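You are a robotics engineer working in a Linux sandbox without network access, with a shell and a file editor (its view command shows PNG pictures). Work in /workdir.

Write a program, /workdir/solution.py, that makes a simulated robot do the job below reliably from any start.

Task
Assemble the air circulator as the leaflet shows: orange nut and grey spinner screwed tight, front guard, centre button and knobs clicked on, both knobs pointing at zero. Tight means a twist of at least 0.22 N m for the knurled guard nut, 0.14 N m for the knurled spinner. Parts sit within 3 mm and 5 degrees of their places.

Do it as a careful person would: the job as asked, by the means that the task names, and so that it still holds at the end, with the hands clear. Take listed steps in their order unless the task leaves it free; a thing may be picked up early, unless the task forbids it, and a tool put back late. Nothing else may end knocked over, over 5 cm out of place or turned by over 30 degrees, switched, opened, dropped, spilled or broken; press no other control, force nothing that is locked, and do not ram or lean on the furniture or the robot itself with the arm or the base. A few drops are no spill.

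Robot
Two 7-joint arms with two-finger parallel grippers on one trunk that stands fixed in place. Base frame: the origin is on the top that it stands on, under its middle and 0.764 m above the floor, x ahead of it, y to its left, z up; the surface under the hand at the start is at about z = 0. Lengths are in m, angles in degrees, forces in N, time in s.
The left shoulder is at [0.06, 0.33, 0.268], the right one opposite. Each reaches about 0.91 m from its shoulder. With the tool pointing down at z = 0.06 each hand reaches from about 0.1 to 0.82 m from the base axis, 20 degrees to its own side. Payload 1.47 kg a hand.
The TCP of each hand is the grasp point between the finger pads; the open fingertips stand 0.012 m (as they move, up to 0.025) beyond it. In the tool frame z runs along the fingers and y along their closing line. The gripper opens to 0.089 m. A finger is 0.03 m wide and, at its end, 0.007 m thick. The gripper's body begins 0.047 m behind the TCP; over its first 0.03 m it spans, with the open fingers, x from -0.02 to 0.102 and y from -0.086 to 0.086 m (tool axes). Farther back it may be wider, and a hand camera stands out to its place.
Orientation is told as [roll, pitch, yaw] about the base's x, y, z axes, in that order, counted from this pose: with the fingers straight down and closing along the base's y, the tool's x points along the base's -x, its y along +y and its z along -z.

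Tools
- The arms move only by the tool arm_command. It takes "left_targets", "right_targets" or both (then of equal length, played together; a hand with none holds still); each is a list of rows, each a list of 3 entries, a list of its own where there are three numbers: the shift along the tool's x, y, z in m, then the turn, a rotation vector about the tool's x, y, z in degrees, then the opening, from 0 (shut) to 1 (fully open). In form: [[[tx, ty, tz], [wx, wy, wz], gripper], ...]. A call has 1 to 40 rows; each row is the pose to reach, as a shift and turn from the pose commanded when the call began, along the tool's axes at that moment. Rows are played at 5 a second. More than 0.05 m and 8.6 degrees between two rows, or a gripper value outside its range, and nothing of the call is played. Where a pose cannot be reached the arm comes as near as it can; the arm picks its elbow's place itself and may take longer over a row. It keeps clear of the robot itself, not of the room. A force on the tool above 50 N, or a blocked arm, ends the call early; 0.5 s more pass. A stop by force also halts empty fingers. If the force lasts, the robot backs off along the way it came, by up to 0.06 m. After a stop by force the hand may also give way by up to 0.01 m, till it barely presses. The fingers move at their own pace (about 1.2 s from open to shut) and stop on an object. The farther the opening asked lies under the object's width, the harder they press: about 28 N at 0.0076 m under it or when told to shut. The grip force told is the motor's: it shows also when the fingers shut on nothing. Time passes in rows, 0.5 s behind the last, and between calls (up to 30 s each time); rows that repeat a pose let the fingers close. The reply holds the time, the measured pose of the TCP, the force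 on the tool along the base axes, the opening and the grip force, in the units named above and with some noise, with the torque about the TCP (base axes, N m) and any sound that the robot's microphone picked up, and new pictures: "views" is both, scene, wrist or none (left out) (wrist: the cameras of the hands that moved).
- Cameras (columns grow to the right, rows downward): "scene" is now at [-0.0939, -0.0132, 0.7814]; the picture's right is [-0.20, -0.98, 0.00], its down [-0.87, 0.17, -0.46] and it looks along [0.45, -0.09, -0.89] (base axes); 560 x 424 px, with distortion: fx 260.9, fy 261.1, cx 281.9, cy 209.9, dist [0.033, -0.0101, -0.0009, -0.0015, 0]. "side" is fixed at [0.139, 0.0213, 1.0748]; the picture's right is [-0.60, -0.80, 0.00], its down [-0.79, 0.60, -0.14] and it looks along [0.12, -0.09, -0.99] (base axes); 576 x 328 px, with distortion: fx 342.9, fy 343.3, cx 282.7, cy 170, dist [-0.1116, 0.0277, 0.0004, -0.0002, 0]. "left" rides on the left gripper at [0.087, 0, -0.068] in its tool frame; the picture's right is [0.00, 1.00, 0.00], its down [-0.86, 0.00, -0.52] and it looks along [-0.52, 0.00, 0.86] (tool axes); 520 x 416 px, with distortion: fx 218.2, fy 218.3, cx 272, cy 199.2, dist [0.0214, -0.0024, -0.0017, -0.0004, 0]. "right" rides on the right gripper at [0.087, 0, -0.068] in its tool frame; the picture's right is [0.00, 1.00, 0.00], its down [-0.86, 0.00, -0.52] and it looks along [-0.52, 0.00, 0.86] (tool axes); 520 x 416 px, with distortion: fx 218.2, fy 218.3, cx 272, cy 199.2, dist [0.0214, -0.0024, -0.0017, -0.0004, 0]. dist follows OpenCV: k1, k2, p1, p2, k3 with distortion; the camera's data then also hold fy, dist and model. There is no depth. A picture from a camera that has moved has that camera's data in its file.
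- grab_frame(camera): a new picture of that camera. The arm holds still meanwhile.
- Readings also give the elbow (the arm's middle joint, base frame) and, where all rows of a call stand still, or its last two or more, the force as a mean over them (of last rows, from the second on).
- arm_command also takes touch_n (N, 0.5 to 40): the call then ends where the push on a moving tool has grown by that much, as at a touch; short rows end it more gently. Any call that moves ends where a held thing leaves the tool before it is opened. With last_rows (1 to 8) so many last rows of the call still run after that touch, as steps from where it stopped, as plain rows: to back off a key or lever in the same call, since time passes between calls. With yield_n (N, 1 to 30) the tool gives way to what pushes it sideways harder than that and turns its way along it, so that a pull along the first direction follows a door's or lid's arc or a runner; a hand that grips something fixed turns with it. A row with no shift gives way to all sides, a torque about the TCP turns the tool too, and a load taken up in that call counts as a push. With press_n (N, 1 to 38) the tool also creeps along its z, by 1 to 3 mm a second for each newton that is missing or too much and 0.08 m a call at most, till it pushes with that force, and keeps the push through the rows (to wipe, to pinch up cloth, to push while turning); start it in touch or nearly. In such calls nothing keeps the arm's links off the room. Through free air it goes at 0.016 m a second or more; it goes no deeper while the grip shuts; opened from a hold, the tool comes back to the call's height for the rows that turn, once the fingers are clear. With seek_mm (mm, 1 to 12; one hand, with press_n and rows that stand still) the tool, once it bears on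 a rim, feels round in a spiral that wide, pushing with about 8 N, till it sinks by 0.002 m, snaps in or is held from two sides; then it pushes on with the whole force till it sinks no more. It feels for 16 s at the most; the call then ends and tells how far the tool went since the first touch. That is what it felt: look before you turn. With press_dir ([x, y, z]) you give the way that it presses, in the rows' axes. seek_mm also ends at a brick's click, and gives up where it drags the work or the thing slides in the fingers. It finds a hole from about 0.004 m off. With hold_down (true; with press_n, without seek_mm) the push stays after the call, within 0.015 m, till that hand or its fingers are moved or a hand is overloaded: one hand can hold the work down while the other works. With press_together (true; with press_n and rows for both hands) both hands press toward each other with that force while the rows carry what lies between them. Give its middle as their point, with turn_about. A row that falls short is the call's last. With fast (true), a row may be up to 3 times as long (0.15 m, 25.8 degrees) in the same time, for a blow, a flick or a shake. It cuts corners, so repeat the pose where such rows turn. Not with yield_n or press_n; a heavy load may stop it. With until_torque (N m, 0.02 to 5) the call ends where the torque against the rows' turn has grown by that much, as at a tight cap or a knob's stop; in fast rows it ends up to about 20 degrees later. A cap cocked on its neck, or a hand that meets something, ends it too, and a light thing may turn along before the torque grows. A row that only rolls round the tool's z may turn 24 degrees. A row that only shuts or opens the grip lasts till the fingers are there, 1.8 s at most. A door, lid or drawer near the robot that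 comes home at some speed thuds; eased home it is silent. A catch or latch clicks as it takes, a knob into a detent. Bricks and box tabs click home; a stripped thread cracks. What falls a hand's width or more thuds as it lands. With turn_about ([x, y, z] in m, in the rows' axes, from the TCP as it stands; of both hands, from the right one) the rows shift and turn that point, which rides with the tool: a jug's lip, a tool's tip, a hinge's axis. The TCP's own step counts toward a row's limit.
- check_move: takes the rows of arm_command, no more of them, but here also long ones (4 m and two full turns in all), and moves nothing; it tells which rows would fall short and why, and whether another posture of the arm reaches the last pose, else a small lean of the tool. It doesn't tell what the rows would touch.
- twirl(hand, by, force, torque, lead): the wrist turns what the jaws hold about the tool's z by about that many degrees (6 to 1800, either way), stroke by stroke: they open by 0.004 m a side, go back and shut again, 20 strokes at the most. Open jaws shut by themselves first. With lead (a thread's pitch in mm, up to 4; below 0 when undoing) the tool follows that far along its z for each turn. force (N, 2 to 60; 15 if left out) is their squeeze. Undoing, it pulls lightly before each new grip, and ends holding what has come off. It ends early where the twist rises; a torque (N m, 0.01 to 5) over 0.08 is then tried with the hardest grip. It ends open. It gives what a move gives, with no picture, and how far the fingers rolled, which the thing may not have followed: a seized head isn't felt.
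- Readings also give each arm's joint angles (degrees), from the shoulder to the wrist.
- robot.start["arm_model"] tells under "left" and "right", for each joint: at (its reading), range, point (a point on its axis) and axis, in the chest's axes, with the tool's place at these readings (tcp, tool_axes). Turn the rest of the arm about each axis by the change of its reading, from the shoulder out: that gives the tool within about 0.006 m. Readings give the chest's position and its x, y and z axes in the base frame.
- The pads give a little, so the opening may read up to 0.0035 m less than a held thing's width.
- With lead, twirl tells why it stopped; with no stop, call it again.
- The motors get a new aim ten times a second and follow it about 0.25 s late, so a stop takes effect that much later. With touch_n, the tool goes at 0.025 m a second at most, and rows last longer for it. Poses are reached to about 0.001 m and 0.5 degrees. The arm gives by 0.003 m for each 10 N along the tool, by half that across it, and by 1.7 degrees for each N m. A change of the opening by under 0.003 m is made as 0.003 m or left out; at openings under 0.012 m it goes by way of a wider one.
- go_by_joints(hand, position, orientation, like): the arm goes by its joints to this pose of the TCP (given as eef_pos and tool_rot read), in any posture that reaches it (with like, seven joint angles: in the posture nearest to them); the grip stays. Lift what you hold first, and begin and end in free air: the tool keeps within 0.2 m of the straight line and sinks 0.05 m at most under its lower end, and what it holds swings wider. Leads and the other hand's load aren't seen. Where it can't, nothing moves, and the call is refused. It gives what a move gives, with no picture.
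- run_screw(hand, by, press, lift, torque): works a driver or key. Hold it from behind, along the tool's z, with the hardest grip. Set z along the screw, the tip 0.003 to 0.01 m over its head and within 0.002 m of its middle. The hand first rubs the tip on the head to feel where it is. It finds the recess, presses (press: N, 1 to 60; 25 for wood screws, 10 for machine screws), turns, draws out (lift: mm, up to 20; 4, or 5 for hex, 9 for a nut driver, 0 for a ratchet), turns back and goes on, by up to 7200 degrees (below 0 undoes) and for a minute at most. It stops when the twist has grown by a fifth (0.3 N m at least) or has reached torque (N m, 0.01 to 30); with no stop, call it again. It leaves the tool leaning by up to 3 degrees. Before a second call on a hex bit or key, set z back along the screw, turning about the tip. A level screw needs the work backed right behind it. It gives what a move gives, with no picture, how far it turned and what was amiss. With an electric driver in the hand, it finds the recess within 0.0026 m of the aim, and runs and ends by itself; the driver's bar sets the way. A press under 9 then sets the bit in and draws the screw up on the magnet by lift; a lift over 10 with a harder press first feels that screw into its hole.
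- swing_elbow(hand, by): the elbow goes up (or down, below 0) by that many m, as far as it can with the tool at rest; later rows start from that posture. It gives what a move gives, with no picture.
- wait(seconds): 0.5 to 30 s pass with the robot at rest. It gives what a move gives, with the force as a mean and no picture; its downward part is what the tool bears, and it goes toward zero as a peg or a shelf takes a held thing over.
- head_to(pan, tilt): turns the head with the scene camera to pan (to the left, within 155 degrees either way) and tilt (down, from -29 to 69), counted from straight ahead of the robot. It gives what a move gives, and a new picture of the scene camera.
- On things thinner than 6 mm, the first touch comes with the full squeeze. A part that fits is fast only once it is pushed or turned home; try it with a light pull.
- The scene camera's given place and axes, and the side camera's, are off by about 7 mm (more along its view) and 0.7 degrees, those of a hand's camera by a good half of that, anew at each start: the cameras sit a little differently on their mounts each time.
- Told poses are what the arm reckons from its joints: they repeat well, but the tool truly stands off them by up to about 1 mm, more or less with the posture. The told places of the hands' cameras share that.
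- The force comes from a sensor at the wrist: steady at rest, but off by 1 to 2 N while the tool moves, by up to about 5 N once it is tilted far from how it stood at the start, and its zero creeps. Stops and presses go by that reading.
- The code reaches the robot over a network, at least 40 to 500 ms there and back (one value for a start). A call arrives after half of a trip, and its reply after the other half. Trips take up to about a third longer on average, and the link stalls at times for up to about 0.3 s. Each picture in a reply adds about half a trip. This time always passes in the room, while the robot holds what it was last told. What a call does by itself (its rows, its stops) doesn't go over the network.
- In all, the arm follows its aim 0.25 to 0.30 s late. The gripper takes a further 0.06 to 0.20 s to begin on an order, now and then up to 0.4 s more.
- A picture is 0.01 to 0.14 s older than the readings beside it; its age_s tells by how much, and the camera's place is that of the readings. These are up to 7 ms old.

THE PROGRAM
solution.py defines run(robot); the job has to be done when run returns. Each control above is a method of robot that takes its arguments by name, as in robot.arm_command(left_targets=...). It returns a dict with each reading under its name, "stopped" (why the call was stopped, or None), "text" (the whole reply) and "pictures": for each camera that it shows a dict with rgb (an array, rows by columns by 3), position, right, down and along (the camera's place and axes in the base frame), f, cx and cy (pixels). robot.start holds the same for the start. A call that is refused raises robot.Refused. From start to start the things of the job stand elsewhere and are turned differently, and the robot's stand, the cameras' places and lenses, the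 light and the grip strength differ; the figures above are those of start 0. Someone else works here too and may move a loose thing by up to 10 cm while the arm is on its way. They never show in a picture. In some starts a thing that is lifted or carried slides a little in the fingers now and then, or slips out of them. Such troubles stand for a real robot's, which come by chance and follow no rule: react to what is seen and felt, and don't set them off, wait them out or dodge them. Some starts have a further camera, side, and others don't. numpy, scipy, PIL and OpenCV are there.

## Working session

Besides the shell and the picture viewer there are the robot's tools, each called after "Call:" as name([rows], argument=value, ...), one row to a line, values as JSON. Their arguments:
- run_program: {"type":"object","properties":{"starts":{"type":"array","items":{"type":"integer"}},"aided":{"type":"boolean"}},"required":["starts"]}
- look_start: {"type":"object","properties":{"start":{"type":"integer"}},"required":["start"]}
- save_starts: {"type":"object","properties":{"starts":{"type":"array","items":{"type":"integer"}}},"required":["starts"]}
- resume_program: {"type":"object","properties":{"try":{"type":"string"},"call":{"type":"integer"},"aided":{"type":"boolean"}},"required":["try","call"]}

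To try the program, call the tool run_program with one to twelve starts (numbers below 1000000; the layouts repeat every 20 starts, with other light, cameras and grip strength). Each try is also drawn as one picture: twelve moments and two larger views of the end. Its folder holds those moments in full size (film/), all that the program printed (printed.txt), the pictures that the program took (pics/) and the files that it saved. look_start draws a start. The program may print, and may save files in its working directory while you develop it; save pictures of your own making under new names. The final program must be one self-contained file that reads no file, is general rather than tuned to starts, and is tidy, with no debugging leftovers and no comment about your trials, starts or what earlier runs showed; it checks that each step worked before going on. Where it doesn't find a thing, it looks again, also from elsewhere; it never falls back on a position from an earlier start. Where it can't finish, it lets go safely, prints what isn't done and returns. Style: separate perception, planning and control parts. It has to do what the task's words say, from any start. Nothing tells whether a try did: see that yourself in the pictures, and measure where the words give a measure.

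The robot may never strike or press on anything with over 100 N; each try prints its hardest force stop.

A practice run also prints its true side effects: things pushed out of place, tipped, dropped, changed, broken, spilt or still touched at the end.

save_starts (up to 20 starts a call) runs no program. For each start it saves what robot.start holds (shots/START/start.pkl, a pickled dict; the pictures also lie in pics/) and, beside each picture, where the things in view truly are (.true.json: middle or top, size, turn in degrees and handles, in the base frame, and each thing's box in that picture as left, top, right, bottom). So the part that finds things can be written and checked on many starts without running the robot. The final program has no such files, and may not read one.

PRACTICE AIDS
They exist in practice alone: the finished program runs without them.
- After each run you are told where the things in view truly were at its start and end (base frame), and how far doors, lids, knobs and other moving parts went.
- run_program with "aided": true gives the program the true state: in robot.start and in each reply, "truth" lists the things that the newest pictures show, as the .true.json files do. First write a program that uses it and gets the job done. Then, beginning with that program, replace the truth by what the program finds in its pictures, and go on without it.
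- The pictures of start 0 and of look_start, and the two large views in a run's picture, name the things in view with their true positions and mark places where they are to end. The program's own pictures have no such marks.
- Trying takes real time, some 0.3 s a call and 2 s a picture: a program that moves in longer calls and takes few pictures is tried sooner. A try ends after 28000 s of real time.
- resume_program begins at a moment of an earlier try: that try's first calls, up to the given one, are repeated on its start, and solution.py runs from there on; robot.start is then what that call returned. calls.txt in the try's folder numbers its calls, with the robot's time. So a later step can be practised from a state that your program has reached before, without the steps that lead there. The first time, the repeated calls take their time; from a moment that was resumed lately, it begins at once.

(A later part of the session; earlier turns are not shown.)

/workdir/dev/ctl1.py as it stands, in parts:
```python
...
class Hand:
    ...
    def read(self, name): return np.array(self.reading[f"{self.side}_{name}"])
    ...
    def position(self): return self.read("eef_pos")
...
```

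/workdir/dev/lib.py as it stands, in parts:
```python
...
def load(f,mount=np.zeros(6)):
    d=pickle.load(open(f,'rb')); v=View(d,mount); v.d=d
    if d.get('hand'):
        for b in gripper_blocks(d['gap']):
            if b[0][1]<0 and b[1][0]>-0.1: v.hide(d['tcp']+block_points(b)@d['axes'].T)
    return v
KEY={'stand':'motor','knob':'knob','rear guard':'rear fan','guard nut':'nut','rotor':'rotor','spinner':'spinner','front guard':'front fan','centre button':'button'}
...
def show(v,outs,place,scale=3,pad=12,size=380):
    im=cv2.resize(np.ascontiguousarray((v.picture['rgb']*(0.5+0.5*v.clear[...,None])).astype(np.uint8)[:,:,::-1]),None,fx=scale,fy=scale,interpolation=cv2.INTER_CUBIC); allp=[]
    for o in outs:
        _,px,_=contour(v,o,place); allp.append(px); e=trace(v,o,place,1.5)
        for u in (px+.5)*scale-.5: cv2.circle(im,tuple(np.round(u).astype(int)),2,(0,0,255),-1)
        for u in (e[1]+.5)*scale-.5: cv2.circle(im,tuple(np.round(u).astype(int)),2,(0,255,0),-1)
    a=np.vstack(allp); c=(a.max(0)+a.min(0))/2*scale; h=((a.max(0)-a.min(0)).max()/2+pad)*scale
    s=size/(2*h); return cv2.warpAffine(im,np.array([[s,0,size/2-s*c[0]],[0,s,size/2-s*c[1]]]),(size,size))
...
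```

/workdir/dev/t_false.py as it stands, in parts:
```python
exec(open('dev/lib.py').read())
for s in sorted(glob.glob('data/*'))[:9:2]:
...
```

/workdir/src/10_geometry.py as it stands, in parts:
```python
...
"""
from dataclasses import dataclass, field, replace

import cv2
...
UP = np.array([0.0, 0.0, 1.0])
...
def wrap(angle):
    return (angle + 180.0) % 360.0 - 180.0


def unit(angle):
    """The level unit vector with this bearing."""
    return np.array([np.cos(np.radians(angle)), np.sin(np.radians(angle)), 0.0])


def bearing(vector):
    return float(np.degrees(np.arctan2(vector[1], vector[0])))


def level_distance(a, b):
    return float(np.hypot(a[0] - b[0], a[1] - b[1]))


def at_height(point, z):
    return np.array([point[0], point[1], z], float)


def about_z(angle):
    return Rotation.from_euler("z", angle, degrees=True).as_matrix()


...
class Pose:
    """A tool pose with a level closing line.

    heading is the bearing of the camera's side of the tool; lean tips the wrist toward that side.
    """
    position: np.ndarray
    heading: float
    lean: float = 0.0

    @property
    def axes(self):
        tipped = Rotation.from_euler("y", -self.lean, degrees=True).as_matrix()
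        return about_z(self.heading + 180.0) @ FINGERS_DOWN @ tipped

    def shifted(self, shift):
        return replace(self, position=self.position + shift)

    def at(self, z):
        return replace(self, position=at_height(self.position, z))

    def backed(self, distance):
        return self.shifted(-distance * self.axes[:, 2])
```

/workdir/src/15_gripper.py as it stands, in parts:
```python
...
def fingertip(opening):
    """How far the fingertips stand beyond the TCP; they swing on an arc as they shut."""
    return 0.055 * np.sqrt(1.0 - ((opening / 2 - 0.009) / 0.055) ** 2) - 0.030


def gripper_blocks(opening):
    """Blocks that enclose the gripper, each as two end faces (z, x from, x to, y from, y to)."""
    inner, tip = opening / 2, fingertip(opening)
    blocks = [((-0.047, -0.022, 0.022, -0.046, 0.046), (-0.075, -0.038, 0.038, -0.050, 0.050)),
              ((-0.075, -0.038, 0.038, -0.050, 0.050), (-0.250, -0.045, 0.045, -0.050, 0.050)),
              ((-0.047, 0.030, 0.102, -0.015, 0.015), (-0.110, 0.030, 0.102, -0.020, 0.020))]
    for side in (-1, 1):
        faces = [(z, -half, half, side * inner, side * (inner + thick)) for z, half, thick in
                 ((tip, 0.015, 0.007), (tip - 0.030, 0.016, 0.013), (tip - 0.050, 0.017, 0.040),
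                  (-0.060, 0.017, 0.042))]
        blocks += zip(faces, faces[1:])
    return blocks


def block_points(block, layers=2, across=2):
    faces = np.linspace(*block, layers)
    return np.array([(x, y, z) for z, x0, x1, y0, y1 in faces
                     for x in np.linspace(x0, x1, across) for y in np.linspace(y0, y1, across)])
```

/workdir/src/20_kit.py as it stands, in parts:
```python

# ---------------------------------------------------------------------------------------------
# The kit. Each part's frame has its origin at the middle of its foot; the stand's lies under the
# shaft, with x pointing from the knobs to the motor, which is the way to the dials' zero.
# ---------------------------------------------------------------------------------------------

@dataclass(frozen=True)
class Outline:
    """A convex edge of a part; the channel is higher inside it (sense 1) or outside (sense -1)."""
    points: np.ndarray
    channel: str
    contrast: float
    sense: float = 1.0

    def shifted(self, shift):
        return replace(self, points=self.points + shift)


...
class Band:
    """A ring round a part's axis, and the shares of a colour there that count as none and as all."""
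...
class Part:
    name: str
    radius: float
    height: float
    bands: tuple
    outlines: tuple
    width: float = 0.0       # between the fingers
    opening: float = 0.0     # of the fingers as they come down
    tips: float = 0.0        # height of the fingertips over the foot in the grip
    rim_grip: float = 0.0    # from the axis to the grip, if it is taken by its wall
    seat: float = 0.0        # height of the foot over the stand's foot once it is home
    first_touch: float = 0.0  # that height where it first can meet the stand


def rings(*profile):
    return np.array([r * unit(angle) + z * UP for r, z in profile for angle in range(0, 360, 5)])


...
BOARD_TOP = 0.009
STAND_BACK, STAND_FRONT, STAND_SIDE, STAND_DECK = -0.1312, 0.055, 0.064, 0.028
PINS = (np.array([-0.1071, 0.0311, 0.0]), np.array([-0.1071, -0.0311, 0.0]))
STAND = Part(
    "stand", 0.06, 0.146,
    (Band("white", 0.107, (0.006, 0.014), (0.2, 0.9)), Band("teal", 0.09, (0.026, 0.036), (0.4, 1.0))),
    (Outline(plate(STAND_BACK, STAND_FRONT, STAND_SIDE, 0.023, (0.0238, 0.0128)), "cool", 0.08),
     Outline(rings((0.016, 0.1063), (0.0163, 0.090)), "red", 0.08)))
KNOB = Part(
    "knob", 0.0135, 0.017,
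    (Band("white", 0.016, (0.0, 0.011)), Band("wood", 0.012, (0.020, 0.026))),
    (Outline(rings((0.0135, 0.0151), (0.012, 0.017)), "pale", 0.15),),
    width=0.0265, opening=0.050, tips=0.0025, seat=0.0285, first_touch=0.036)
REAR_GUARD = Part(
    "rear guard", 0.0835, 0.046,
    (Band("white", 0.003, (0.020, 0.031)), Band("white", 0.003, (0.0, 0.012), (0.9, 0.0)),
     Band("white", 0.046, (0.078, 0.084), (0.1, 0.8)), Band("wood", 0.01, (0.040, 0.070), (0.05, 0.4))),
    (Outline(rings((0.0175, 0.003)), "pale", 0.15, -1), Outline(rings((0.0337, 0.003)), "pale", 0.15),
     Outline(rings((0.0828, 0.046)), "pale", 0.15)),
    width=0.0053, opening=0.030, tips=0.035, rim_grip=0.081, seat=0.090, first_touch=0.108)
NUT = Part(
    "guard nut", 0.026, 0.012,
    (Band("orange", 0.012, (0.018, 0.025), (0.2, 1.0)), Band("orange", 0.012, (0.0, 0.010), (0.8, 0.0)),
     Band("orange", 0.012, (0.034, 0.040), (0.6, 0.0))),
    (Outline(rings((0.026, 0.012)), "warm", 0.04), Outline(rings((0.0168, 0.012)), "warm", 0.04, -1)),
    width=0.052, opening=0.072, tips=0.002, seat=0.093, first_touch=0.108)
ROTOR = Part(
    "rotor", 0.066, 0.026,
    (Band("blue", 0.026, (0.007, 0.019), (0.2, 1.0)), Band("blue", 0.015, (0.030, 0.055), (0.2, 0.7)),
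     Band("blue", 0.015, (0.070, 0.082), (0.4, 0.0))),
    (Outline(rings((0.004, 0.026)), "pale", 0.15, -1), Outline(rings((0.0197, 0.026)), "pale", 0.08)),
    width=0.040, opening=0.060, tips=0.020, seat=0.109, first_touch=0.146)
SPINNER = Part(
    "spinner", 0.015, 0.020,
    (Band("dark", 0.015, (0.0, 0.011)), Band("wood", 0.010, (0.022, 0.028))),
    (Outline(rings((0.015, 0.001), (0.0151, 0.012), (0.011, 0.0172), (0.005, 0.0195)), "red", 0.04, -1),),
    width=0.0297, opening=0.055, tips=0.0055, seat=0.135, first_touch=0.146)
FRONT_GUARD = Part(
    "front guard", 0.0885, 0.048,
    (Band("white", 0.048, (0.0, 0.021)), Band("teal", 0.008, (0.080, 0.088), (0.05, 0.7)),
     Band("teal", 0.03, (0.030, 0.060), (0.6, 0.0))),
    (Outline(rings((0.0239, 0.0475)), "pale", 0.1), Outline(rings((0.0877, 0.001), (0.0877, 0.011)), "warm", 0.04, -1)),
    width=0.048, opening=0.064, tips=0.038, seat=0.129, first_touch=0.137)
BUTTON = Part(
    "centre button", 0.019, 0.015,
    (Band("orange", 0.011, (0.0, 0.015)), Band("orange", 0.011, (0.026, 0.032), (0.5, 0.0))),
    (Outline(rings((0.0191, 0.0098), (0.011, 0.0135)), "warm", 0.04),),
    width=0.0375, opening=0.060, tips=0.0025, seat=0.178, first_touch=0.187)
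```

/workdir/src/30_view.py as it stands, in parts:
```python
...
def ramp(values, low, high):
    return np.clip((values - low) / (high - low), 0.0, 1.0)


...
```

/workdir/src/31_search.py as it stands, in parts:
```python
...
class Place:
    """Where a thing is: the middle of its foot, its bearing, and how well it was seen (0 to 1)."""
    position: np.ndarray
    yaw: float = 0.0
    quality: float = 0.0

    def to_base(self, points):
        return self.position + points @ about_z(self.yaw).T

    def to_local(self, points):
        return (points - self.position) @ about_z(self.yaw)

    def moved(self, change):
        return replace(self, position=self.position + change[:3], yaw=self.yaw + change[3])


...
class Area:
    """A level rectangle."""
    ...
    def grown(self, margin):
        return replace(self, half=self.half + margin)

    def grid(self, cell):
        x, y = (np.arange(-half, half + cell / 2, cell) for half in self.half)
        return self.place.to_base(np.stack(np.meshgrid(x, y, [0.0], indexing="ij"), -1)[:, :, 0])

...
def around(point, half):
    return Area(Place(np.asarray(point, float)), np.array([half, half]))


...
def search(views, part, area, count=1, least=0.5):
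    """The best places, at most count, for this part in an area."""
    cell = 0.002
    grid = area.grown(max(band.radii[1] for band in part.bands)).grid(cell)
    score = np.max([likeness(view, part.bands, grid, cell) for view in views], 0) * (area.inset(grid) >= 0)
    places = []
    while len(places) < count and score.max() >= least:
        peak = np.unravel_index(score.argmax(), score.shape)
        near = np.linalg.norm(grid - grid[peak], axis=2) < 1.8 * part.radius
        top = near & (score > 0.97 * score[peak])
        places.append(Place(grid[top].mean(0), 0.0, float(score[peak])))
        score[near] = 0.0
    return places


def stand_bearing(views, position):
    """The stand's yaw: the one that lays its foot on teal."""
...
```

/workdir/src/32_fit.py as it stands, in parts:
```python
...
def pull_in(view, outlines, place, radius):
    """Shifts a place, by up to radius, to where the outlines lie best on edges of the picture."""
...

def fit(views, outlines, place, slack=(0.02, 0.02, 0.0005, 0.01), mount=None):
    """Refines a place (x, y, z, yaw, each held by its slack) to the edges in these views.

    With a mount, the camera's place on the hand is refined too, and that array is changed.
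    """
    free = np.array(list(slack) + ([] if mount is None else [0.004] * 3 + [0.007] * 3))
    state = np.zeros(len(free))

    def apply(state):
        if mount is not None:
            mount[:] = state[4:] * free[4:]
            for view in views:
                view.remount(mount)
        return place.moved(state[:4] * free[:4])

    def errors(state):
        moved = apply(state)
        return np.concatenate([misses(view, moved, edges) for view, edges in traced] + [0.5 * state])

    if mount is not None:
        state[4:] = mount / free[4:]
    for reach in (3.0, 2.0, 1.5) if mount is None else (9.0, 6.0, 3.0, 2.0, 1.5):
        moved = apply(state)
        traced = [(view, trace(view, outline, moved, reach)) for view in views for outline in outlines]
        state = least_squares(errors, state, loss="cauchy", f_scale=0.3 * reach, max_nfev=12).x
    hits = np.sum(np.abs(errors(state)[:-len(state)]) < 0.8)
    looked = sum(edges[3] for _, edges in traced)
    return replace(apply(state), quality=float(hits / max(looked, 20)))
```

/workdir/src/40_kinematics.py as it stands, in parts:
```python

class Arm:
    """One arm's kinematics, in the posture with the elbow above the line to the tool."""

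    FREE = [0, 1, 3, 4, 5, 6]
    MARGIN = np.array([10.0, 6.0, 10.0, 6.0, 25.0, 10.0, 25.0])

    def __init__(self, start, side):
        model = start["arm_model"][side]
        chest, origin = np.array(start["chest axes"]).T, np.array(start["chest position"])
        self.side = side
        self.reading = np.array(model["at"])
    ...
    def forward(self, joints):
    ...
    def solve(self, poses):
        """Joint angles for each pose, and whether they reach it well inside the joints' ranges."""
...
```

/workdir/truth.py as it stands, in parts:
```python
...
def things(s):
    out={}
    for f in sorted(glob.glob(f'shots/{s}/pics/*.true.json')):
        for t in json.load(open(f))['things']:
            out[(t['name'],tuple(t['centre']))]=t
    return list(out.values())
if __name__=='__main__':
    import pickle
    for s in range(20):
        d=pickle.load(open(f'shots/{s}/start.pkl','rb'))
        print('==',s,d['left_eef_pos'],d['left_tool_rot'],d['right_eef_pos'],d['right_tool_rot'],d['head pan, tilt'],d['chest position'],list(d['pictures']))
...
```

```bash
cd /workdir && python3 - <<'E'
import re
s=open('src/20_kit.py').read()
s=s.replace('''    sense: float = 1.0

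''','''    sense: float = 1.0
    hole: bool = False

''')
s=s.replace('''    radius: float
    height: float
    bands: tuple''','''    body: tuple              # cylinders (radius, bottom, top) that enclose it
    bands: tuple''')
s=s.replace('''    seat: float = 0.0        # height of the foot over the stand's foot once it is home
    first_touch: float = 0.0  # that height where it first can meet the stand
''','''    meets: float = 0.0       # height of its foot over the stand's where the two can first touch,
    rests: float = 0.0       # where it rests when put on loosely,
    seat: float = 0.0        # and where it is home
    click_top: float = 0.0   # for a push fit: height of the face to push on
    lead: float = 0.0        # for a thread: its pitch in mm
    twist: float = 0.0       # and the torque to tighten it with, in N m

    @property
    def radius(self):
        return max(radius for radius, _, _ in self.body)

    @property
    def height(self):
        return max(top for _, _, top in self.body)
''')
s=s.replace('@dataclass(frozen=True)\nclass Part','@dataclass(frozen=True, eq=False)\nclass Part')
s=s.replace('"stand", 0.06, 0.146,','"stand", ((0.042, 0.0, 0.090), (0.0165, 0.090, 0.108), (0.005, 0.108, 0.146)),')
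s=s.replace('"knob", 0.0135, 0.017,','"knob", ((0.0135, 0.0, 0.017),),')
s=s.replace('"rear guard", 0.0835, 0.046,','"rear guard", ((0.072, 0.0, 0.010), (0.0835, 0.010, 0.046)),')
s=s.replace('"guard nut", 0.026, 0.012,','"guard nut", ((0.026, 0.0, 0.012),),')
s=s.replace('"rotor", 0.066, 0.026,','"rotor", ((0.067, 0.0, 0.019), (0.020, 0.0, 0.026)),')
s=s.replace('"spinner", 0.015, 0.020,','"spinner", ((0.015, 0.0, 0.020),),')
s=s.replace('"front guard", 0.0885, 0.048,','"front guard", ((0.0885, 0.0, 0.037), (0.024, 0.0, 0.048), (0.005, 0.0, 0.058)),')
s=s.replace('"centre button", 0.019, 0.015,','"centre button", ((0.019, 0.0, 0.015),),')
s=s.replace('seat=0.0285, first_touch=0.036','meets=0.036, rests=0.0297, seat=0.0285, click_top=0.017')
s=s.replace('seat=0.090, first_touch=0.108','meets=0.146, rests=0.090, seat=0.090')
s=s.replace('seat=0.093, first_touch=0.108','meets=0.146, rests=0.100, seat=0.093, lead=1.2, twist=0.29')
s=s.replace('seat=0.109, first_touch=0.146','meets=0.146, rests=0.109, seat=0.109')
s=s.replace('seat=0.135, first_touch=0.146','meets=0.146, rests=0.140, seat=0.135, lead=1.0, twist=0.19')
s=s.replace('seat=0.129, first_touch=0.137','meets=0.137, rests=0.130, seat=0.129, click_top=0.058')
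s=s.replace('seat=0.178, first_touch=0.187','meets=0.187, rests=0.1795, seat=0.178, click_top=0.015')
s=s.replace('"pale", 0.15, -1)','"pale", 0.15, -1, True)').replace('''0.012)), "warm", 0.04, -1)''','''0.012)), "warm", 0.04, -1, True)''')
s=s.replace('''Band("white", 0.003, (0.0, 0.012), (0.9, 0.0))''','''Band("wood", 0.0, (0.0, 0.012), (0.1, 0.8))''')
s=s.replace('''Band("teal", 0.03, (0.030, 0.060), (0.6, 0.0))''','''Band("wood", 0.03, (0.045, 0.070), (0.05, 0.35))''')
open('src/20_kit.py','w').write(s)
s=open('src/31_search.py').read()
s=s.replace('''    """Where a thing is: the middle of its foot, its bearing, and how well it was seen (0 to 1)."""
    position: np.ndarray
    yaw: float = 0.0
    quality: float = 0.0

    def to_base(self, points):
        return self.position + points @ about_z(self.yaw).T

    def to_local(self, points):
        return (points - self.position) @ about_z(self.yaw)

    def moved(self, change):
        return replace(self, position=self.position + change[:3], yaw=self.yaw + change[3])
''','''    """Where a thing is: the middle of its foot, its bearing, and its tilt toward that bearing."""
    position: np.ndarray
    yaw: float = 0.0
    tilt: float = 0.0
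    quality: float = 0.0    # how well it was seen, 0 to 1

    @cached_property
    def axes(self):
        return Rotation.from_euler("yz", [self.tilt, self.yaw], degrees=True).as_matrix()

    def to_base(self, points):
        return self.position + points @ self.axes.T

    def to_local(self, points):
        return (points - self.position) @ self.axes

    def moved(self, change):
        """Shifted along its own axes, then turned and tilted."""
        return Place(self.to_base(change[:3]), self.yaw + change[3], self.tilt + change[4])
''')
s=s.replace("Place(grid[top].mean(0), 0.0, float(score[peak]))","Place(grid[top].mean(0), quality=float(score[peak]))")
s=s.replace('''    return places

''','''    return places

''')
open('src/31_search.py','w').write(s)
s=open('src/32_fit.py').read()
s=s.replace('''def fit(views, outlines, place, slack=(0.02, 0.02, 0.0005, 0.01), mount=None):
    """Refines a place (x, y, z, yaw, each held by its slack) to the edges in these views.
''','''def fit(views, outlines, place, level=0.02, height=3e-4, yaw=1e-3, tilt=1e-3, mount=None):
    """Refines a place to the edges in these views; level to tilt say how far it may be off.
''')
s=s.replace('''np.array(list(slack) + ([] if mount is None else [0.004] * 3 + [0.007] * 3))''','''np.hstack([level * np.ones(2), height, yaw, tilt, [] if mount is None else [0.004] * 3 + [0.007] * 3])''')
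s=s.replace('state[4:]','state[5:]').replace('free[4:]','free[5:]').replace('state[:4] * free[:4]','state[:5] * free[:5]')
s+='''

def recognise(view, part, area, count=1):
    """Places in an area where both the colours and the outlines of this part show."""
    found = []
    for guess in search([view], part, area, count + 2):
        if part is STAND:
            guess = replace(guess, yaw=stand_bearing([view], guess.position))
        place = fit([view], part.outlines, pull_in(view, part.outlines, guess, 0.008),
                    height=0.002, yaw=3.0 if part is STAND else 1e-3)
        if place.quality > 0.5 and guess.quality > 0.65:
            found.append(replace(place, quality=place.quality * guess.quality))
    return sorted(found, key=lambda place: -place.quality)[:count]
'''
open('src/32_fit.py','w').write(s)
s=open('src/10_geometry.py').read()
s=s.replace("from dataclasses import dataclass, field, replace\n","from dataclasses import dataclass, replace\nfrom functools import cached_property\n")
s=s.replace('''    @property
    def axes(self):
        tipped''','''    @cached_property
    def axes(self):
        tipped''')
open('src/10_geometry.py','w').write(s)
s=open('src/40_kinematics.py').read()
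s=s.replace('''

class Arm:''','''

# ---------------------------------------------------------------------------------------------
# Planning
# ---------------------------------------------------------------------------------------------

class Arm:''',1)
open('src/40_kinematics.py','w').write(s)
E
cat > src/42_scene.py <<'E'


@dataclass(frozen=True)
class Solid:
    """An upright obstacle: a rectangle widened by a radius, between two heights."""
    area: Area
    radius: float
    bottom: float
    top: float

    def distance(self, points):
        outside = np.maximum(np.abs(self.area.place.to_local(points)[..., :2]) - self.area.half, 0.0)
        level = np.hypot(outside[..., 0], outside[..., 1]) - self.radius
        upright = np.maximum(points[..., 2] - self.top, self.bottom - points[..., 2])
        return np.hypot(np.maximum(level, 0.0), np.maximum(upright, 0.0))


def cylinders(part, foot):
    return [Solid(around(foot, 0.0), radius, foot[2] + bottom, foot[2] + top) for radius, bottom, top in part.body]


def block(place, xs, ys, top):
    middle = Place(place.to_base(np.array([np.mean(xs), np.mean(ys), 0.0])), place.yaw)
    return Solid(Area(middle, np.abs([xs[1] - xs[0], ys[1] - ys[0]]) / 2), 0.0, -1.0, place.position[2] + top)


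@dataclass(eq=False)
class Item:
    """One piece of the kit: where it goes in the stand's frame, and where it lies until then."""
    part: Part
    socket: np.ndarray
    place: Place = None
    mounted: bool = False


class Scene:
    """What is known of the workplace."""

    def __init__(self):
        self.board = None
        self.stand = None
        self.items = [Item(KNOB, pin) for pin in PINS] + [
            Item(part, np.zeros(3)) for part in (REAR_GUARD, NUT, ROTOR, SPINNER, FRONT_GUARD, BUTTON)]

    def loose(self):
        return [item for item in self.items if not item.mounted]

    def target(self, item, height):
        return self.stand.to_base(item.socket + height * UP)

    def solids(self, without=None, ahead=False):
        """The obstacles; with ahead, also the parts that will be on the stand before this item's turn."""
        solids = cylinders(STAND, self.stand.position) + [
            block(self.stand, (STAND_BACK, STAND_FRONT), (-STAND_SIDE, STAND_SIDE), STAND_DECK),
            block(self.stand, (-0.022, 0.022), (-0.058, 0.058), 0.080)]
        for item in self.items:
            if item is without:
                ahead = False
                continue
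            if item.mounted or ahead:
                solids += cylinders(item.part, self.target(item, item.part.seat))
            if not item.mounted and item.place is not None:
                solids += cylinders(item.part, item.place.position)
        return solids + self.surroundings()

    def surroundings(self):
        """Room left for what stands round the board: the leaflet behind it, tools at its ends."""
        place, (depth, length) = self.board.place, self.board.half
        behind = [block(place, (depth + gap, 1.0), (-1.5, 1.5), top)
                  for gap, top in ((0.01, 0.07), (0.05, 0.16), (0.10, 0.27))]
        beside = [block(place, (-depth, 1.0), (side * (length + gap), side * 1.5), top)
                  for gap, top in ((0.02, 0.07), (0.15, 0.24)) for side in (-1, 1)]
        return behind + beside

    def stand_outlines(self):
        """The edges that show of the stand and of what is on it, in the stand's frame."""
        plate_edge, boss_edge = STAND.outlines
        beside, stacked = [plate_edge], [boss_edge]
        for item in self.items:
            if item.mounted:
                edges = [edge.shifted(item.socket + item.part.seat * UP) for edge in item.part.outlines if not edge.hole]
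                if item.part is KNOB:
                    beside += edges
                else:
                    stacked = [edge for edge in stacked if edge.points[:, 0].max() > item.part.radius] + edges
        return beside + stacked
E
cat > src/44_planner.py <<'E'


@dataclass(frozen=True)
class Grip:
    """How an upright part sits in the hand; foot runs from the TCP to its foot, x along the heading."""
    part: Part
    lean: float
    foot: np.ndarray

    @classmethod
    def nominal(cls, part, lean, side):
        fingers = Pose(np.zeros(3), 0.0, lean).axes @ [0.005 * np.sign(lean), 0.0, fingertip(part.width)]
        height = part.tips + 0.010 * abs(np.sin(np.radians(lean)))
        return cls(part, lean, fingers + [0.0, side * part.rim_grip, -height])

    def pose(self, foot, heading):
        return Pose(foot - about_z(heading) @ self.foot, heading, self.lean)

    def place(self, pose):
        return Place(pose.position + about_z(pose.heading) @ self.foot, pose.heading)

    def points(self):
        """The part's hull, in the tool frame."""
        hull = np.vstack([rings((radius, bottom), (radius, top))[::4] for radius, bottom, top in self.part.body])
        return (hull + self.foot) @ Pose(np.zeros(3), 0.0, self.lean).axes


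@dataclass(frozen=True)
class Plan:
    arm: Arm
    grip: Grip
    pick_heading: float
    put_heading: float
    cost: float


def hand_points(opening, grip=None):
    points = [block_points(block, 3, 3) if abs(block[0][2] - block[0][1]) < 0.04 else block_points(block, 5, 6)
              for block in gripper_blocks(opening)]
    return np.vstack(points + ([] if grip is None else [grip.points()]))


def clearance(poses, points, solids, shifts=np.zeros((1, 1, 3))):
    """For each pose, and over these shifts of it, the least distance from tool points to solids."""
    cloud = np.array([pose.position + points @ pose.axes.T for pose in poses])[:, None] + shifts[:, :, None]
    cloud = cloud.reshape(len(poses), -1, 3)
    room = np.full(len(poses), 0.05)
    middle = cloud.mean((0, 1))
    spread = np.linalg.norm(cloud - middle, axis=2).max()
    for solid in solids:
        if solid.distance(middle) < spread + 0.05:
            low = cloud[0, :, 2] < solid.top + 0.06
            room = np.minimum(room, solid.distance(cloud[:, low]).min(1, initial=0.05))
    return room


class Planner:
    """Chooses the hand, the grip and the headings with which a part is taken and put."""

    HEADINGS = np.arange(0.0, 360.0, 10.0)
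    LEANS = (0.0, 7.0, -7.0, 13.0, -13.0, 19.0, -19.0, 26.0, -26.0)
    APPROACH = np.array([0.0, 0.02, 0.04, 0.07, 0.10])

    def __init__(self, arms, scene):
        self.arms, self.scene = arms, scene

    def reachable(self, arm, poses):
        other = next(other for other in self.arms if other is not arm)
        cameras = [pose.position + 0.1 * pose.axes[:, 0] for pose in poses]
        apart = [other.radius(pose.position) > 0.25 and other.radius(camera) > 0.19 and arm.radius(camera) > 0.14
                 for pose, camera in zip(poses, cameras)]
        return arm.solve(poses)[1] & apart

    def costs(self, arm, poses, opening, solids, along_tool):
        """What speaks against each pose and the way to it; infinite where it cannot be used."""
        ways = np.array([-pose.axes[:, 2] if along_tool else UP for pose in poses])
        above = [pose.shifted(self.APPROACH[-1] * way) for pose, way in zip(poses, ways)]
        usable = np.flatnonzero(self.reachable(arm, poses + above).reshape(2, -1).all(0))
        costs = np.full(len(poses), np.inf)
        if len(usable):
            shifts = ways[usable, None] * self.APPROACH[:, None]
            room = clearance([poses[k] for k in usable], hand_points(opening), solids, shifts)
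            roll = np.array([arm.roll(poses[k]) for k in usable])
            stretch = max(arm.radius(poses[0].position) - 0.5, 0.0)
            cost = 3.0 * ramp(room, 0.02, 0.0) ** 2 + 0.2 * (roll / 90.0) ** 2 + 8.0 * stretch
            costs[usable] = np.where(room > 0.003, cost, np.inf)
        return costs

    def transfer(self, item, start, goal, turn, solids, goal_solids, leans):
        """The best way to bring a part from start to goal; turn fixes how far it has to turn."""
        part, best = item.part, None
        for lean in leans:
            burden = 0.0 if lean == 0 else 0.6 + abs(lean) / 15.0
            if best is not None and best.cost <= burden:
                break
            for arm in self.arms:
                for side in (1.0, -1.0) if part.rim_grip else (0.0,):
                    grip = Grip.nominal(part, lean, side)
                    put_headings = self.HEADINGS + (turn or 0.0)
                    picks = self.costs(arm, [grip.pose(start, h) for h in self.HEADINGS], part.opening, solids, True)
                    if np.isinf(picks).all():
                        continue
                    puts = self.costs(arm, [grip.pose(goal, h) for h in put_headings],
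                                      part.width + 0.016, goal_solids, False)
                    pick, put = (picks.argmin(), puts.argmin()) if turn is None else [(picks + puts).argmin()] * 2
                    cost = burden + picks[pick] + puts[put]
                    if cost < (np.inf if best is None else best.cost):
                        best = Plan(arm, grip, self.HEADINGS[pick], put_headings[put], cost)
        return best

    def mounting(self, item, place=None):
        """The plan that takes an item from its place to the stand as it will be by its turn, or None."""
        place, part = place or item.place, item.part
        solids = self.scene.solids(item, ahead=True)
        turn = wrap(self.scene.stand.yaw - place.yaw) if part is KNOB else None
        return self.transfer(item, place.position, self.scene.target(item, part.seat), turn, solids, solids,
                             self.LEANS[:1] if part.lead else self.LEANS)

    def free_spots(self, item, near):
        """Spots on the board with room for the part and the fingers, the handiest first."""
        part, scene = item.part, self.scene
        spots = scene.board.grown(-part.radius - 0.02).grid(0.01).reshape(-1, 3)
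        room = np.min([solid.distance(at_height(spots.T, np.full(len(spots), solid.top)).T)
                       for solid in scene.solids(item, ahead=True)], 0) - part.radius
        from_bases = np.min([np.linalg.norm((spots - arm.base)[:, :2], axis=1) for arm in self.arms], 0)
        from_shaft = np.linalg.norm(spots - scene.stand.position, axis=1)
        cost = (np.linalg.norm(spots - at_height(near, BOARD_TOP), axis=1) + 0.4 * ramp(room, 0.04, 0.0)
                + 1.0 * ramp(from_bases, 0.25, 0.19) + 0.5 * ramp(from_shaft, 0.18, 0.12))
        chosen = []
        for index in np.argsort(cost):
            if room[index] > 0.008 and all(level_distance(spots[index], spot) > 0.035 for spot in chosen):
                chosen.append(spots[index])
                if len(chosen) == 8:
                    break
        return chosen

    def relocation(self, item):
        """A plan and a spot to put an awkwardly lying item where it can be mounted from, or None."""
        solids, options = self.scene.solids(item), []
        for spot in self.scene.free_spots(item, item.place.position) if False else self.free_spots(item, item.place.position):
            plan = self.transfer(item, item.place.position, spot, None, solids, solids, self.LEANS)
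            if plan is None:
                continue
            onward = self.mounting(item, Place(spot, item.place.yaw + plan.put_heading - plan.pick_heading))
            options.append((10.0 if onward is None else onward.cost, plan, spot))
            if options[-1][0] < 1.2:
                break
        return min(options, key=lambda option: option[0], default=None)

    def transit_height(self, poses, points, solids):
        """The lowest height of the TCP at which it passes through these poses clear of everything."""
        for z in np.arange(max(poses[0].position[2], poses[-1].position[2]), 0.42, 0.015):
            if clearance([pose.at(z) for pose in poses], points, solids).min() > 0.02:
                return z
        return 0.42
E
sed -i 's/self.scene.free_spots(item, item.place.position) if False else //' src/44_planner.py
cat > dev/t_plan.py <<'E'
exec(open('dev/lib.py').read())
from truth import things
def scene_of(s):
    T=things(s); sc=Scene(); g=lambda k:[t for t in T if k in t['name']]
    b=g('kit board')[0]; sc.board=Area(Place(at_height(b['centre'],BOARD_TOP),b['yaw']+90),np.array([0.17,0.38]))
    t=g('motor')[0]; sc.stand=Place(at_height(np.array(t['centre'])+0.038*unit(t['yaw']+90),BOARD_TOP),t['yaw']+90)
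    kn=sorted(g('knob'),key=lambda t:-t['centre'][1])
    nominal={'knob':(-.09,-.29),'front guard':(.065,-.27),'centre button':(-.09,-.2),'spinner':(-.085,-.125),'guard nut':(.01,-.125)}
    for i,it in enumerate(sc.items):
        c=kn[i:i+1] if i<2 else g(KEY[it.part.name])
        it.place=Place(at_height(c[0]['centre'],BOARD_TOP),c[0]['yaw']+90) if c else Place(sc.board.place.to_base(np.r_[nominal[it.part.name],0]))
    return sc
def fmt(p,it,goal):
    a=p.arm; return f"{it.part.name[:3]}:{a.side[0]}{p.grip.lean:+.0f}/{a.roll(p.grip.pose(it.place.position,p.pick_heading)):.0f},{a.roll(p.grip.pose(goal,p.put_heading)):.0f}/{p.cost:.1f}".replace('+0','')
if __name__=='__main__':
  for s in map(int,sys.argv[1:]) if len(sys.argv)>1 else range(20):
    st=pickle.load(open(f'shots/{s}/start.pkl','rb')); sc=scene_of(s); P=Planner([Arm(st,'left'),Arm(st,'right')],sc); out=[]; t0=time.time()
    def prepare(it):
        for k in range(2):
            p=P.mounting(it)
            if p is not None and p.cost<2.5: return p
            r=P.relocation(it)
            if r is None: out.append('NO-RELOC'); return p
            if p is not None and r[0]>p.cost-0.7: return p
            out.append('['+fmt(r[1],it,r[2])+str(np.round(sc.board.place.to_local(r[2])[:2]*1e3).astype(int))+']')
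            it.place=Place(r[2],it.place.yaw+r[1].put_heading-r[1].pick_heading)
        return P.mounting(it)
    for it in sc.items:
        if it.part is REAR_GUARD:
            for later in sc.items[3:]: prepare(later)
        p=prepare(it); out.append('NONE '+it.part.name if p is None else fmt(p,it,sc.target(it,0))); it.mounted=True
    print(s,'%.0fs'%(time.time()-t0),' '.join(out),flush=True)
E
time python3 dev/t_plan.py
```

```text
0 209s [kno:l+13/-65,-25/1.7[ 64 144]] kno:r/29,-21/1.9 [kno:r+19/-15,63/2.4[  94 -126]] kno:r/74,-83/2.2 [gua:r/-82,148/2.6[ 126 -144]] [gua:r-13/18,18/3.5[ 126 -144]] [rot:r/1,1/0.0[-83 167]] [rot:l/1,1/0.0[-83 167]] [spi:r+19/-33,-118/2.3[ 85 135]] [cen:r+26/49,115/4.1[129 129]] rea:l/62,1/0.1 [gua:r-13/18,18/3.5[ 126 -144]] [gua:r-13/18,18/3.5[ 126 -144]] NONE guard nut [rot:r/1,1/0.0[-83 177]] [rot:r/1,1/0.0[-83 177]] NONE rotor [spi:r/-28,-1/1.4[ -5 185]] spi:r/-1,-2/1.5 fro:r/-1,-2/0.0 cen:r/136,-2/1.9
1 172s [kno:l+19/36,-39/2.6[ 84 144]] kno:l/-69,64/2.1 [kno:r+13/34,-68/1.7[-136 -156]] kno:r/-68,-3/2.2 [gua:l/4,-113/2.0[ 126 -144]] [gua:r-13/-1,-1/3.5[ 126 -144]] [rot:l+7/3,0/1.1[-63 157]] [rot:l/0,0/0.0[-63 157]] rea:l/5,-4/0.0 [gua:r-13/-1,-1/3.5[ 126 -144]] [gua:r-13/-1,-1/3.5[ 126 -144]] NONE guard nut [rot:l/10,1/0.0[-33 187]] [rot:l/1,1/0.0[-33 187]] NONE rotor spi:l/-35,4/1.5 fro:r/2,-3/0.0 cen:r/-4,-3/1.4
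2 151s [kno:l+26/28,-38/4.4[ 64 144]] kno:l/-59,77/2.1 [kno:r+13/4,-7/1.6[-136 -156]] kno:l/66,33/2.1 [gua:l/-13,-112/1.7[ 126 -144]] [gua:l/-112,-112/3.5[ 126 -144]] [rot:l+13/4,-2/1.5[-43 157]] [rot:l+7/-2,-2/1.1[-43 157]] rea:l/12,-1/0.0 [gua:l/-112,-112/3.5[ 126 -144]] [gua:l/-112,-112/3.5[ 126 -144]] NONE guard nut [rot:l+7/8,4/1.2[  7 197]] [rot:l/4,4/0.0[  7 197]] NONE rotor spi:l/-32,-4/1.5 fro:r/-3,2/0.0 cen:r/-3,2/1.4
Still running in the background as job /tmp/bash_jobs.1000/d8cfc5c38f91 (pid 3949).
```

```bash
cd /workdir && kill -- -$(cat /tmp/bash_jobs.1000/d8cfc5c38f91/pid); python3 - <<'E'
s=open('src/42_scene.py').read()
a=s.index('@dataclass(frozen=True)\nclass Solid'); b=s.index('def block(')
s=s[:a]+'''@dataclass(frozen=True)
class Solid:
    """An upright obstacle: a rectangle widened by a radius, between two heights; it may be a tube."""
    area: Area
    radius: float
    bottom: float
    top: float
    bore: float = -1.0

    def level_gap(self, points):
        outside = np.maximum(np.abs(self.area.place.to_local(points)[..., :2]) - self.area.half, 0.0)
        return np.sqrt(outside[..., 0] ** 2 + outside[..., 1] ** 2) - self.radius

    def distance(self, points):
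        gap = self.level_gap(points)
        level = np.maximum(np.maximum(gap, self.bore - self.radius - gap), 0.0)
        upright = np.maximum(np.maximum(points[..., 2] - self.top, self.bottom - points[..., 2]), 0.0)
        return np.sqrt(level ** 2 + upright ** 2)


def cylinders(part, foot):
    return [Solid(around(foot, 0.0), radius, foot[2] + bottom, foot[2] + top, *bore)
            for radius, bottom, top, *bore in part.body]


'''+s[b:]
open('src/42_scene.py','w').write(s)
s=open('src/20_kit.py').read()
s=s.replace("((0.072, 0.0, 0.010), (0.0835, 0.010, 0.046))","((0.060, 0.0, 0.003), (0.0835, 0.003, 0.046, 0.066))")
s=s.replace("# cylinders (radius, bottom, top) that enclose it","# cylinders (radius, bottom, top, perhaps a bore) that enclose it")
s=s.replace("max(radius for radius, _, _ in self.body)","max(cylinder[0] for cylinder in self.body)").replace("max(top for _, _, top in self.body)","max(cylinder[2] for cylinder in self.body)")
open('src/20_kit.py','w').write(s)
s=open('src/44_planner.py').read()
s=s.replace("for radius, bottom, top in self.part.body])","for radius, bottom, top, *_ in self.part.body])")
a=s.index('def hand_points'); b=s.index('class Planner')
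s=s[:a]+'''def hand_points(opening, grip=None):
    points = [block_points(block, 0.016) for block in gripper_blocks(opening)]
    return np.vstack(points + ([] if grip is None else [grip.points()]))


def clearance(poses, points, solids, shifts=np.zeros((1, 1, 3)), enough=0.025):
    """For each pose, and over these shifts of it, the least distance from tool points to solids."""
    cloud = np.array([pose.position + points @ pose.axes.T for pose in poses])[:, None] + shifts[:, :, None]
    cloud = cloud.reshape(len(poses), -1, 3)
    room = np.full(len(poses), enough)
    middle = cloud.mean((0, 1))
    spread = np.linalg.norm((cloud - middle)[..., :2], axis=2).max()
    heights = cloud[..., 2].min(0)
    for solid in solids:
        if solid.level_gap(middle) < spread + enough:
            room = np.minimum(room, solid.distance(cloud[:, heights < solid.top + enough]).min(1, initial=enough))
    return room


'''+s[b:]
s=s.replace("""            shifts = ways[usable, None] * self.APPROACH[:, None]
            room = clearance([poses[k] for k in usable], hand_points(opening), solids, shifts)
""","""            points = hand_points(opening)
            lowest = poses[0].position[2] + (points @ poses[0].axes[2]).min()
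            room = clearance([poses[k] for k in usable], points, [solid for solid in solids if solid.top > lowest],
                             ways[usable, None] * self.APPROACH[:, None])
""")
s=s.replace("np.array([0.0, 0.02, 0.04, 0.07, 0.10])","np.array([0.0, 0.025, 0.06, 0.10])")
s=s.replace("""np.min([solid.distance(at_height(spots.T, np.full(len(spots), solid.top)).T)
                       for solid in scene.solids(item, ahead=True)], 0) - part.radius""","""np.min([solid.level_gap(spots) for solid in scene.solids(item, ahead=True)], 0) - part.radius""")
s=s.replace("if len(chosen) == 8","if len(chosen) == 5").replace(".min() > 0.02:",".min() > 0.024:")
open('src/44_planner.py','w').write(s)
s=open('src/15_gripper.py').read()
a=s.index('def block_points')
s=s[:a]+'''def block_points(block, spacing=1.0):
    """Points on the skin of a block."""
    def steps(start, end):
        return np.linspace(start, end, int(abs(np.subtract(end, start)).max() / spacing) + 2)

    points = []
    for layer, (z, x0, x1, y0, y1) in enumerate(steps(*block)):
        points += [(x, y, z) for x in steps(x0, x1) for y in steps(y0, y1)
                   if layer == 0 or x in (x0, x1) or y in (y0, y1)]
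    return np.array(points)
'''
s=s.replace("(-0.250, -0.045, 0.045, -0.050, 0.050)","(-0.170, -0.042, 0.042, -0.050, 0.050)").replace("(-0.110, 0.030","(-0.090, 0.030")
open('src/15_gripper.py','w').write(s)
E
export OMP_NUM_THREADS=1 OPENBLAS_NUM_THREADS=1; python3 -c "
exec(open('dev/lib.py').read()); print(len(hand_points(0.05)))"; (timeout 250 python3 dev/t_plan.py 0 2 3 6 8 10 > /tmp/p1.txt &  timeout 250 python3 dev/t_plan.py 11 13 15 16 17 18 > /tmp/p2.txt; wait); cat /tmp/p1.txt /tmp/p2.txt
```

```text
544
0 14s kno:l-13/-115,-89/2.0 [kno:r+19/-15,63/2.4[  94 -126]] kno:r/74,-83/0.6 [gua:r/-82,-58/0.3[   6 -144]] [spi:r-26/-105,-86/3.2[125 145]] [cen:r+26/49,72/3.0[  99 -121]] rea:l/62,1/0.1 gua:r/-98,-2/2.2 rot:r/1,-2/0.0 spi:l/-131,0/0.5 fro:r/-1,-2/0.0 cen:r/-77,-2/0.7
2 7s [kno:l+26/28,-63/4.2[ 94 164]] kno:l/-64,97/0.8 kno:r+13/24,-8/1.8 [gua:l/-13,-1/0.0[   6 -144]] rea:l/3,-1/0.0 gua:l/-31,-4/1.9 rot:l+19/24,-4/1.9 spi:l/-32,-4/0.1 fro:r/-3,2/0.0 cen:r/-3,2/0.0
3 5s [kno:l+13/42,-0/1.7[-66  44]] kno:r/58,-119/0.4 kno:r+13/38,97/2.3 rea:l/-3,-2/0.0 gua:l/-4,-3/2.0 rot:l+7/-15,-3/1.1 spi:l/-4,-3/0.0 fro:r/-5,0/0.8 cen:r/-1,0/0.8
6 11s kno:l+7/-31,3/1.3 [kno:r+13/-31,80/2.1[ -46 -347]] kno:r/90,-80/1.3 [spi:r+7/-35,-29/1.4[ -35 -175]] rea:l/52,4/0.1 gua:r/-121,-1/2.5 rot:r/5,-1/0.0 spi:r/-29,-1/0.2 fro:r/2,-1/0.0 cen:r+13/3,-1/1.5
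8 8s kno:l+7/-29,14/1.4 [kno:r+13/-28,83/1.9[ -56 -347]] kno:r/93,-77/0.8 [spi:r-7/-92,12/1.3[ 105 -125]] rea:l/54,-3/0.1 [gua:r/-103,-3/1.2[ 46 196]] gua:l/3,-3/1.9 rot:r/-5,-4/0.0 spi:r/-148,-4/1.0 fro:r/3,-4/0.0 cen:r+13/-4,-4/1.5
10 5s kno:r/-38,-16/0.0 kno:r+7/5,-65/1.5 [gua:r/-67,88/0.3[ -84 -314]] [spi:r+13/-10,-66/1.9[ -25 -175]] rea:r/-24,-5/0.0 gua:r/88,1/2.1 rot:r/-0,1/0.0 spi:r/-27,1/0.1 fro:r/-2,1/0.0 cen:r+13/2,1/1.5
11 23s kno:r/-42,-23/0.1 [kno:r+13/-1,-155/2.2[ 124 -136]] kno:r-19/35,108/3.9 [gua:r/-70,-41/0.2[-84 296]] [spi:r+19/-15,94/3.2[ -65 -345]] [cen:r+19/2,119/5.7[119 139]] rea:r/-28,2/0.0 gua:r/-31,-3/1.9 rot:r/5,-3/0.0 spi:r/115,-3/0.5 fro:r/-2,-3/0.0 cen:r/139,-3/0.5
13 3s kno:r/-36,-9/0.0 kno:r/99,32/0.3 [gua:r/-94,12/0.2[ -94 -304]] [spi:r+13/6,-24/1.7[ -25 -165]] rea:r/-22,2/0.0 gua:r/12,-1/1.9 rot:r/3,-1/0.0 spi:r/-24,-1/0.1 fro:r/1,-1/0.0 cen:r+13/-2,-1/1.5
15 6s kno:l+7/-11,-2/1.3 [kno:r+19/-8,49/2.3[-106   24]] kno:r/70,-65/0.5 [spi:r+19/-16,51/1.9[-105   15]] [cen:r+26/19,21/3.5[-131   59]] rea:r/-31,1/0.0 gua:r/-114,-2/2.3 rot:r/2,-2/0.0 spi:r/71,-2/0.3 fro:r/3,-2/0.0 cen:r/2,-2/0.0
16 15s kno:r-13/100,127/2.1 [kno:r+7/13,31/1.1[ -76 -296]] [kno:r/31,31/0.0[ -76 -296]] NONE knob [gua:r/-64,95/0.4[ -84 -314]] [spi:r+19/-0,156/3.8[125 145]] rea:r/-22,-4/0.0 gua:r/105,-2/2.2 rot:r/-1,-2/0.0 spi:r/136,-2/0.5 fro:r/-0,-2/0.0 cen:r+19/5,-2/1.9
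17 6s [kno:l+13/2,29/2.2[-136   54]] kno:l/-31,-8/0.4 kno:r+13/39,5/1.7 [gua:r/-129,3/0.4[ -54 -294]] rea:l/43,3/0.0 gua:r/3,3/1.9 rot:l+7/-5,4/1.1 spi:l/-25,4/0.1 fro:r/4,3/0.0 cen:r/-0,3/0.0
18 4s [kno:l+26/27,-1/3.9[-96  34]] kno:l/-101,62/0.3 [kno:r+13/13,-3/1.6[-136  -76]] kno:l/-26,-3/0.0 rea:l/-7,2/0.0 gua:l/-2,-1/1.9 rot:l+19/-35,-1/1.9 spi:l/-1,-1/0.0 fro:r/-3,3/0.6 cen:r/-4,3/0.6
```

```bash
cd /workdir && cat > /tmp/t.py <<'E'
exec(open('dev/lib.py').read())
np.set_printoptions(precision=0,suppress=True,linewidth=200)
st=pickle.load(open('shots/16/start.pkl','rb')); a=Arm(st,'right')
def ik(pose,q5):
    q=np.array([[20.,-30,0,170,0,30,0]]); free=[0,1,2,3,5,6]
    for f in np.r_[np.linspace(0,1,20),np.ones(20)]:
        q[0,4]=q5*f
        for _ in range(3):
            tcp,tool,pts,hs=a.forward(q); e=np.r_[pose.position-tcp[0],0.3*Rotation.from_matrix(pose.axes@tool[0].T).as_rotvec()]
            J=np.concatenate([np.cross(hs[0],tcp[0]-pts[0]),0.3*hs[0]],1)[free]; d=np.degrees(np.linalg.solve(J@J.T+1e-4*np.eye(6),J@e)); q[0,free]+=d/max(1,np.abs(d).max()/15)
    return q[0],np.linalg.norm(e),pts[0,3]-a.base,pts[0,5]-a.base
for r,z in ((0.2,0.035),(0.18,0.035),(0.16,0.035),(0.145,0.035),(0.158,0.065)):
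    for q5 in (0,50,80,110,140):
        q,e,el,wr=ik(Pose(a.base+r*unit(20)+z*UP,20.),q5); print(r,z,q,'%.4f'%e,'elbow',el*1e3,'wrist',wr*1e3)
E
python3 /tmp/t.py
```

```text
0.2 0.035 [ 20. -31.   0. 183.   0.  29.   0.] 0.0000 elbow [-101.  -37.  545.] wrist [117.  42. 282.]
0.2 0.035 [-11. -38.  50. 180.  50.  39. -30.] 0.0000 elbow [-146.   68.  518.] wrist [113.  82. 282.]
0.2 0.035 [-32. -77.  81. 176.  80.  78. -48.] 0.0000 elbow [-213.  194.  342.] wrist [121. 104. 282.]
0.2 0.035 [ -28. -145.  106.  177.  110.  144.  -43.] 0.0000 elbow [-114.  116.   18.] wrist [118.  98. 282.]
0.2 0.035 [  -2. -160.  142.  181.  140.  161.  -24.] 0.0000 elbow [-61.  35. -22.] wrist [112.  73. 282.]
0.18 0.035 [ 20. -40.   0. 187.   0.  33.   0.] 0.0000 elbow [-139.  -51.  526.] wrist [ 98.  36. 282.]
0.18 0.035 [ -4. -46.  47. 184.  50.  43. -28.] 0.0000 elbow [-181.   50.  499.] wrist [ 94.  72. 282.]
0.18 0.035 [-24. -81.  80. 180.  80.  81. -45.] 0.0000 elbow [-241.  166.  325.] wrist [100.  93. 282.]
0.18 0.035 [ -17. -143.  112.  181.  110.  144.  -40.] 0.0000 elbow [-138.   95.   22.] wrist [ 98.  87. 282.]
0.18 0.035 [   6. -155.  147.  185.  140.  159.  -22.] 0.0000 elbow [-88.  20. -16.] wrist [ 93.  64. 282.]
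0.16 0.035 [ 20. -52.   0. 191.   0.  41.   0.] 0.0000 elbow [-187.  -68.  489.] wrist [ 79.  29. 282.]
0.16 0.035 [  4. -56.  45. 189.  50.  50. -24.] 0.0000 elbow [-224.   24.  462.] wrist [ 75.  61. 282.]
0.16 0.035 [-15. -86.  80. 185.  80.  85. -40.] 0.0000 elbow [-269.  123.  298.] wrist [ 79.  80. 282.]
0.16 0.035 [  -6. -138.  117.  186.  110.  141.  -35.] 0.0000 elbow [-171.   67.   33.] wrist [ 77.  75. 282.]
0.16 0.035 [  12. -147.  150.  189.  140.  155.  -19.] 0.0000 elbow [-125.    0.   -2.] wrist [ 74.  53. 282.]
0.145 0.035 [ 20. -67.   0. 195.   0.  52.   0.] 0.0000 elbow [-233.  -85.  432.] wrist [ 65.  24. 282.]
0.145 0.035 [ 10. -68.  46. 192.  50.  60. -20.] 0.0000 elbow [-261.   -8.  411.] wrist [ 60.  50. 282.]
0.145 0.035 [ -4. -91.  80. 189.  80.  90. -34.] 0.0000 elbow [-288.   74.  270.] wrist [ 62.  67. 282.]
0.145 0.035 [   3. -132.  119.  190.  110.  136.  -30.] 0.0000 elbow [-204.   34.   54.] wrist [ 61.  62. 282.]
0.145 0.035 [  17. -137.  150.  193.  140.  148.  -16.] 0.0000 elbow [-165.  -23.   21.] wrist [ 60.  44. 282.]
0.158 0.065 [ 20. -66.   0. 189.   0.  57.   0.] 0.0000 elbow [-232.  -85.  434.] wrist [ 77.  28. 312.]
0.158 0.065 [ -3. -75.  49. 186.  50.  71. -28.] 0.0000 elbow [-271.   54.  378.] wrist [ 73.  65. 312.]
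0.158 0.065 [ -27. -124.   81.  182.   80.  124.  -49.] 0.0000 elbow [-198.  157.  111.] wrist [ 82.  91. 312.]
0.158 0.065 [  10. -174.  142.  183.  110.  176.  -42.] 0.0000 elbow [  4.  34. -28.] wrist [ 78.  82. 312.]
0.158 0.065 [  34. -172.  176.  187.  140.  179.  -22.] 0.0000 elbow [  6.   9. -30.] wrist [ 73.  56. 312.]
```

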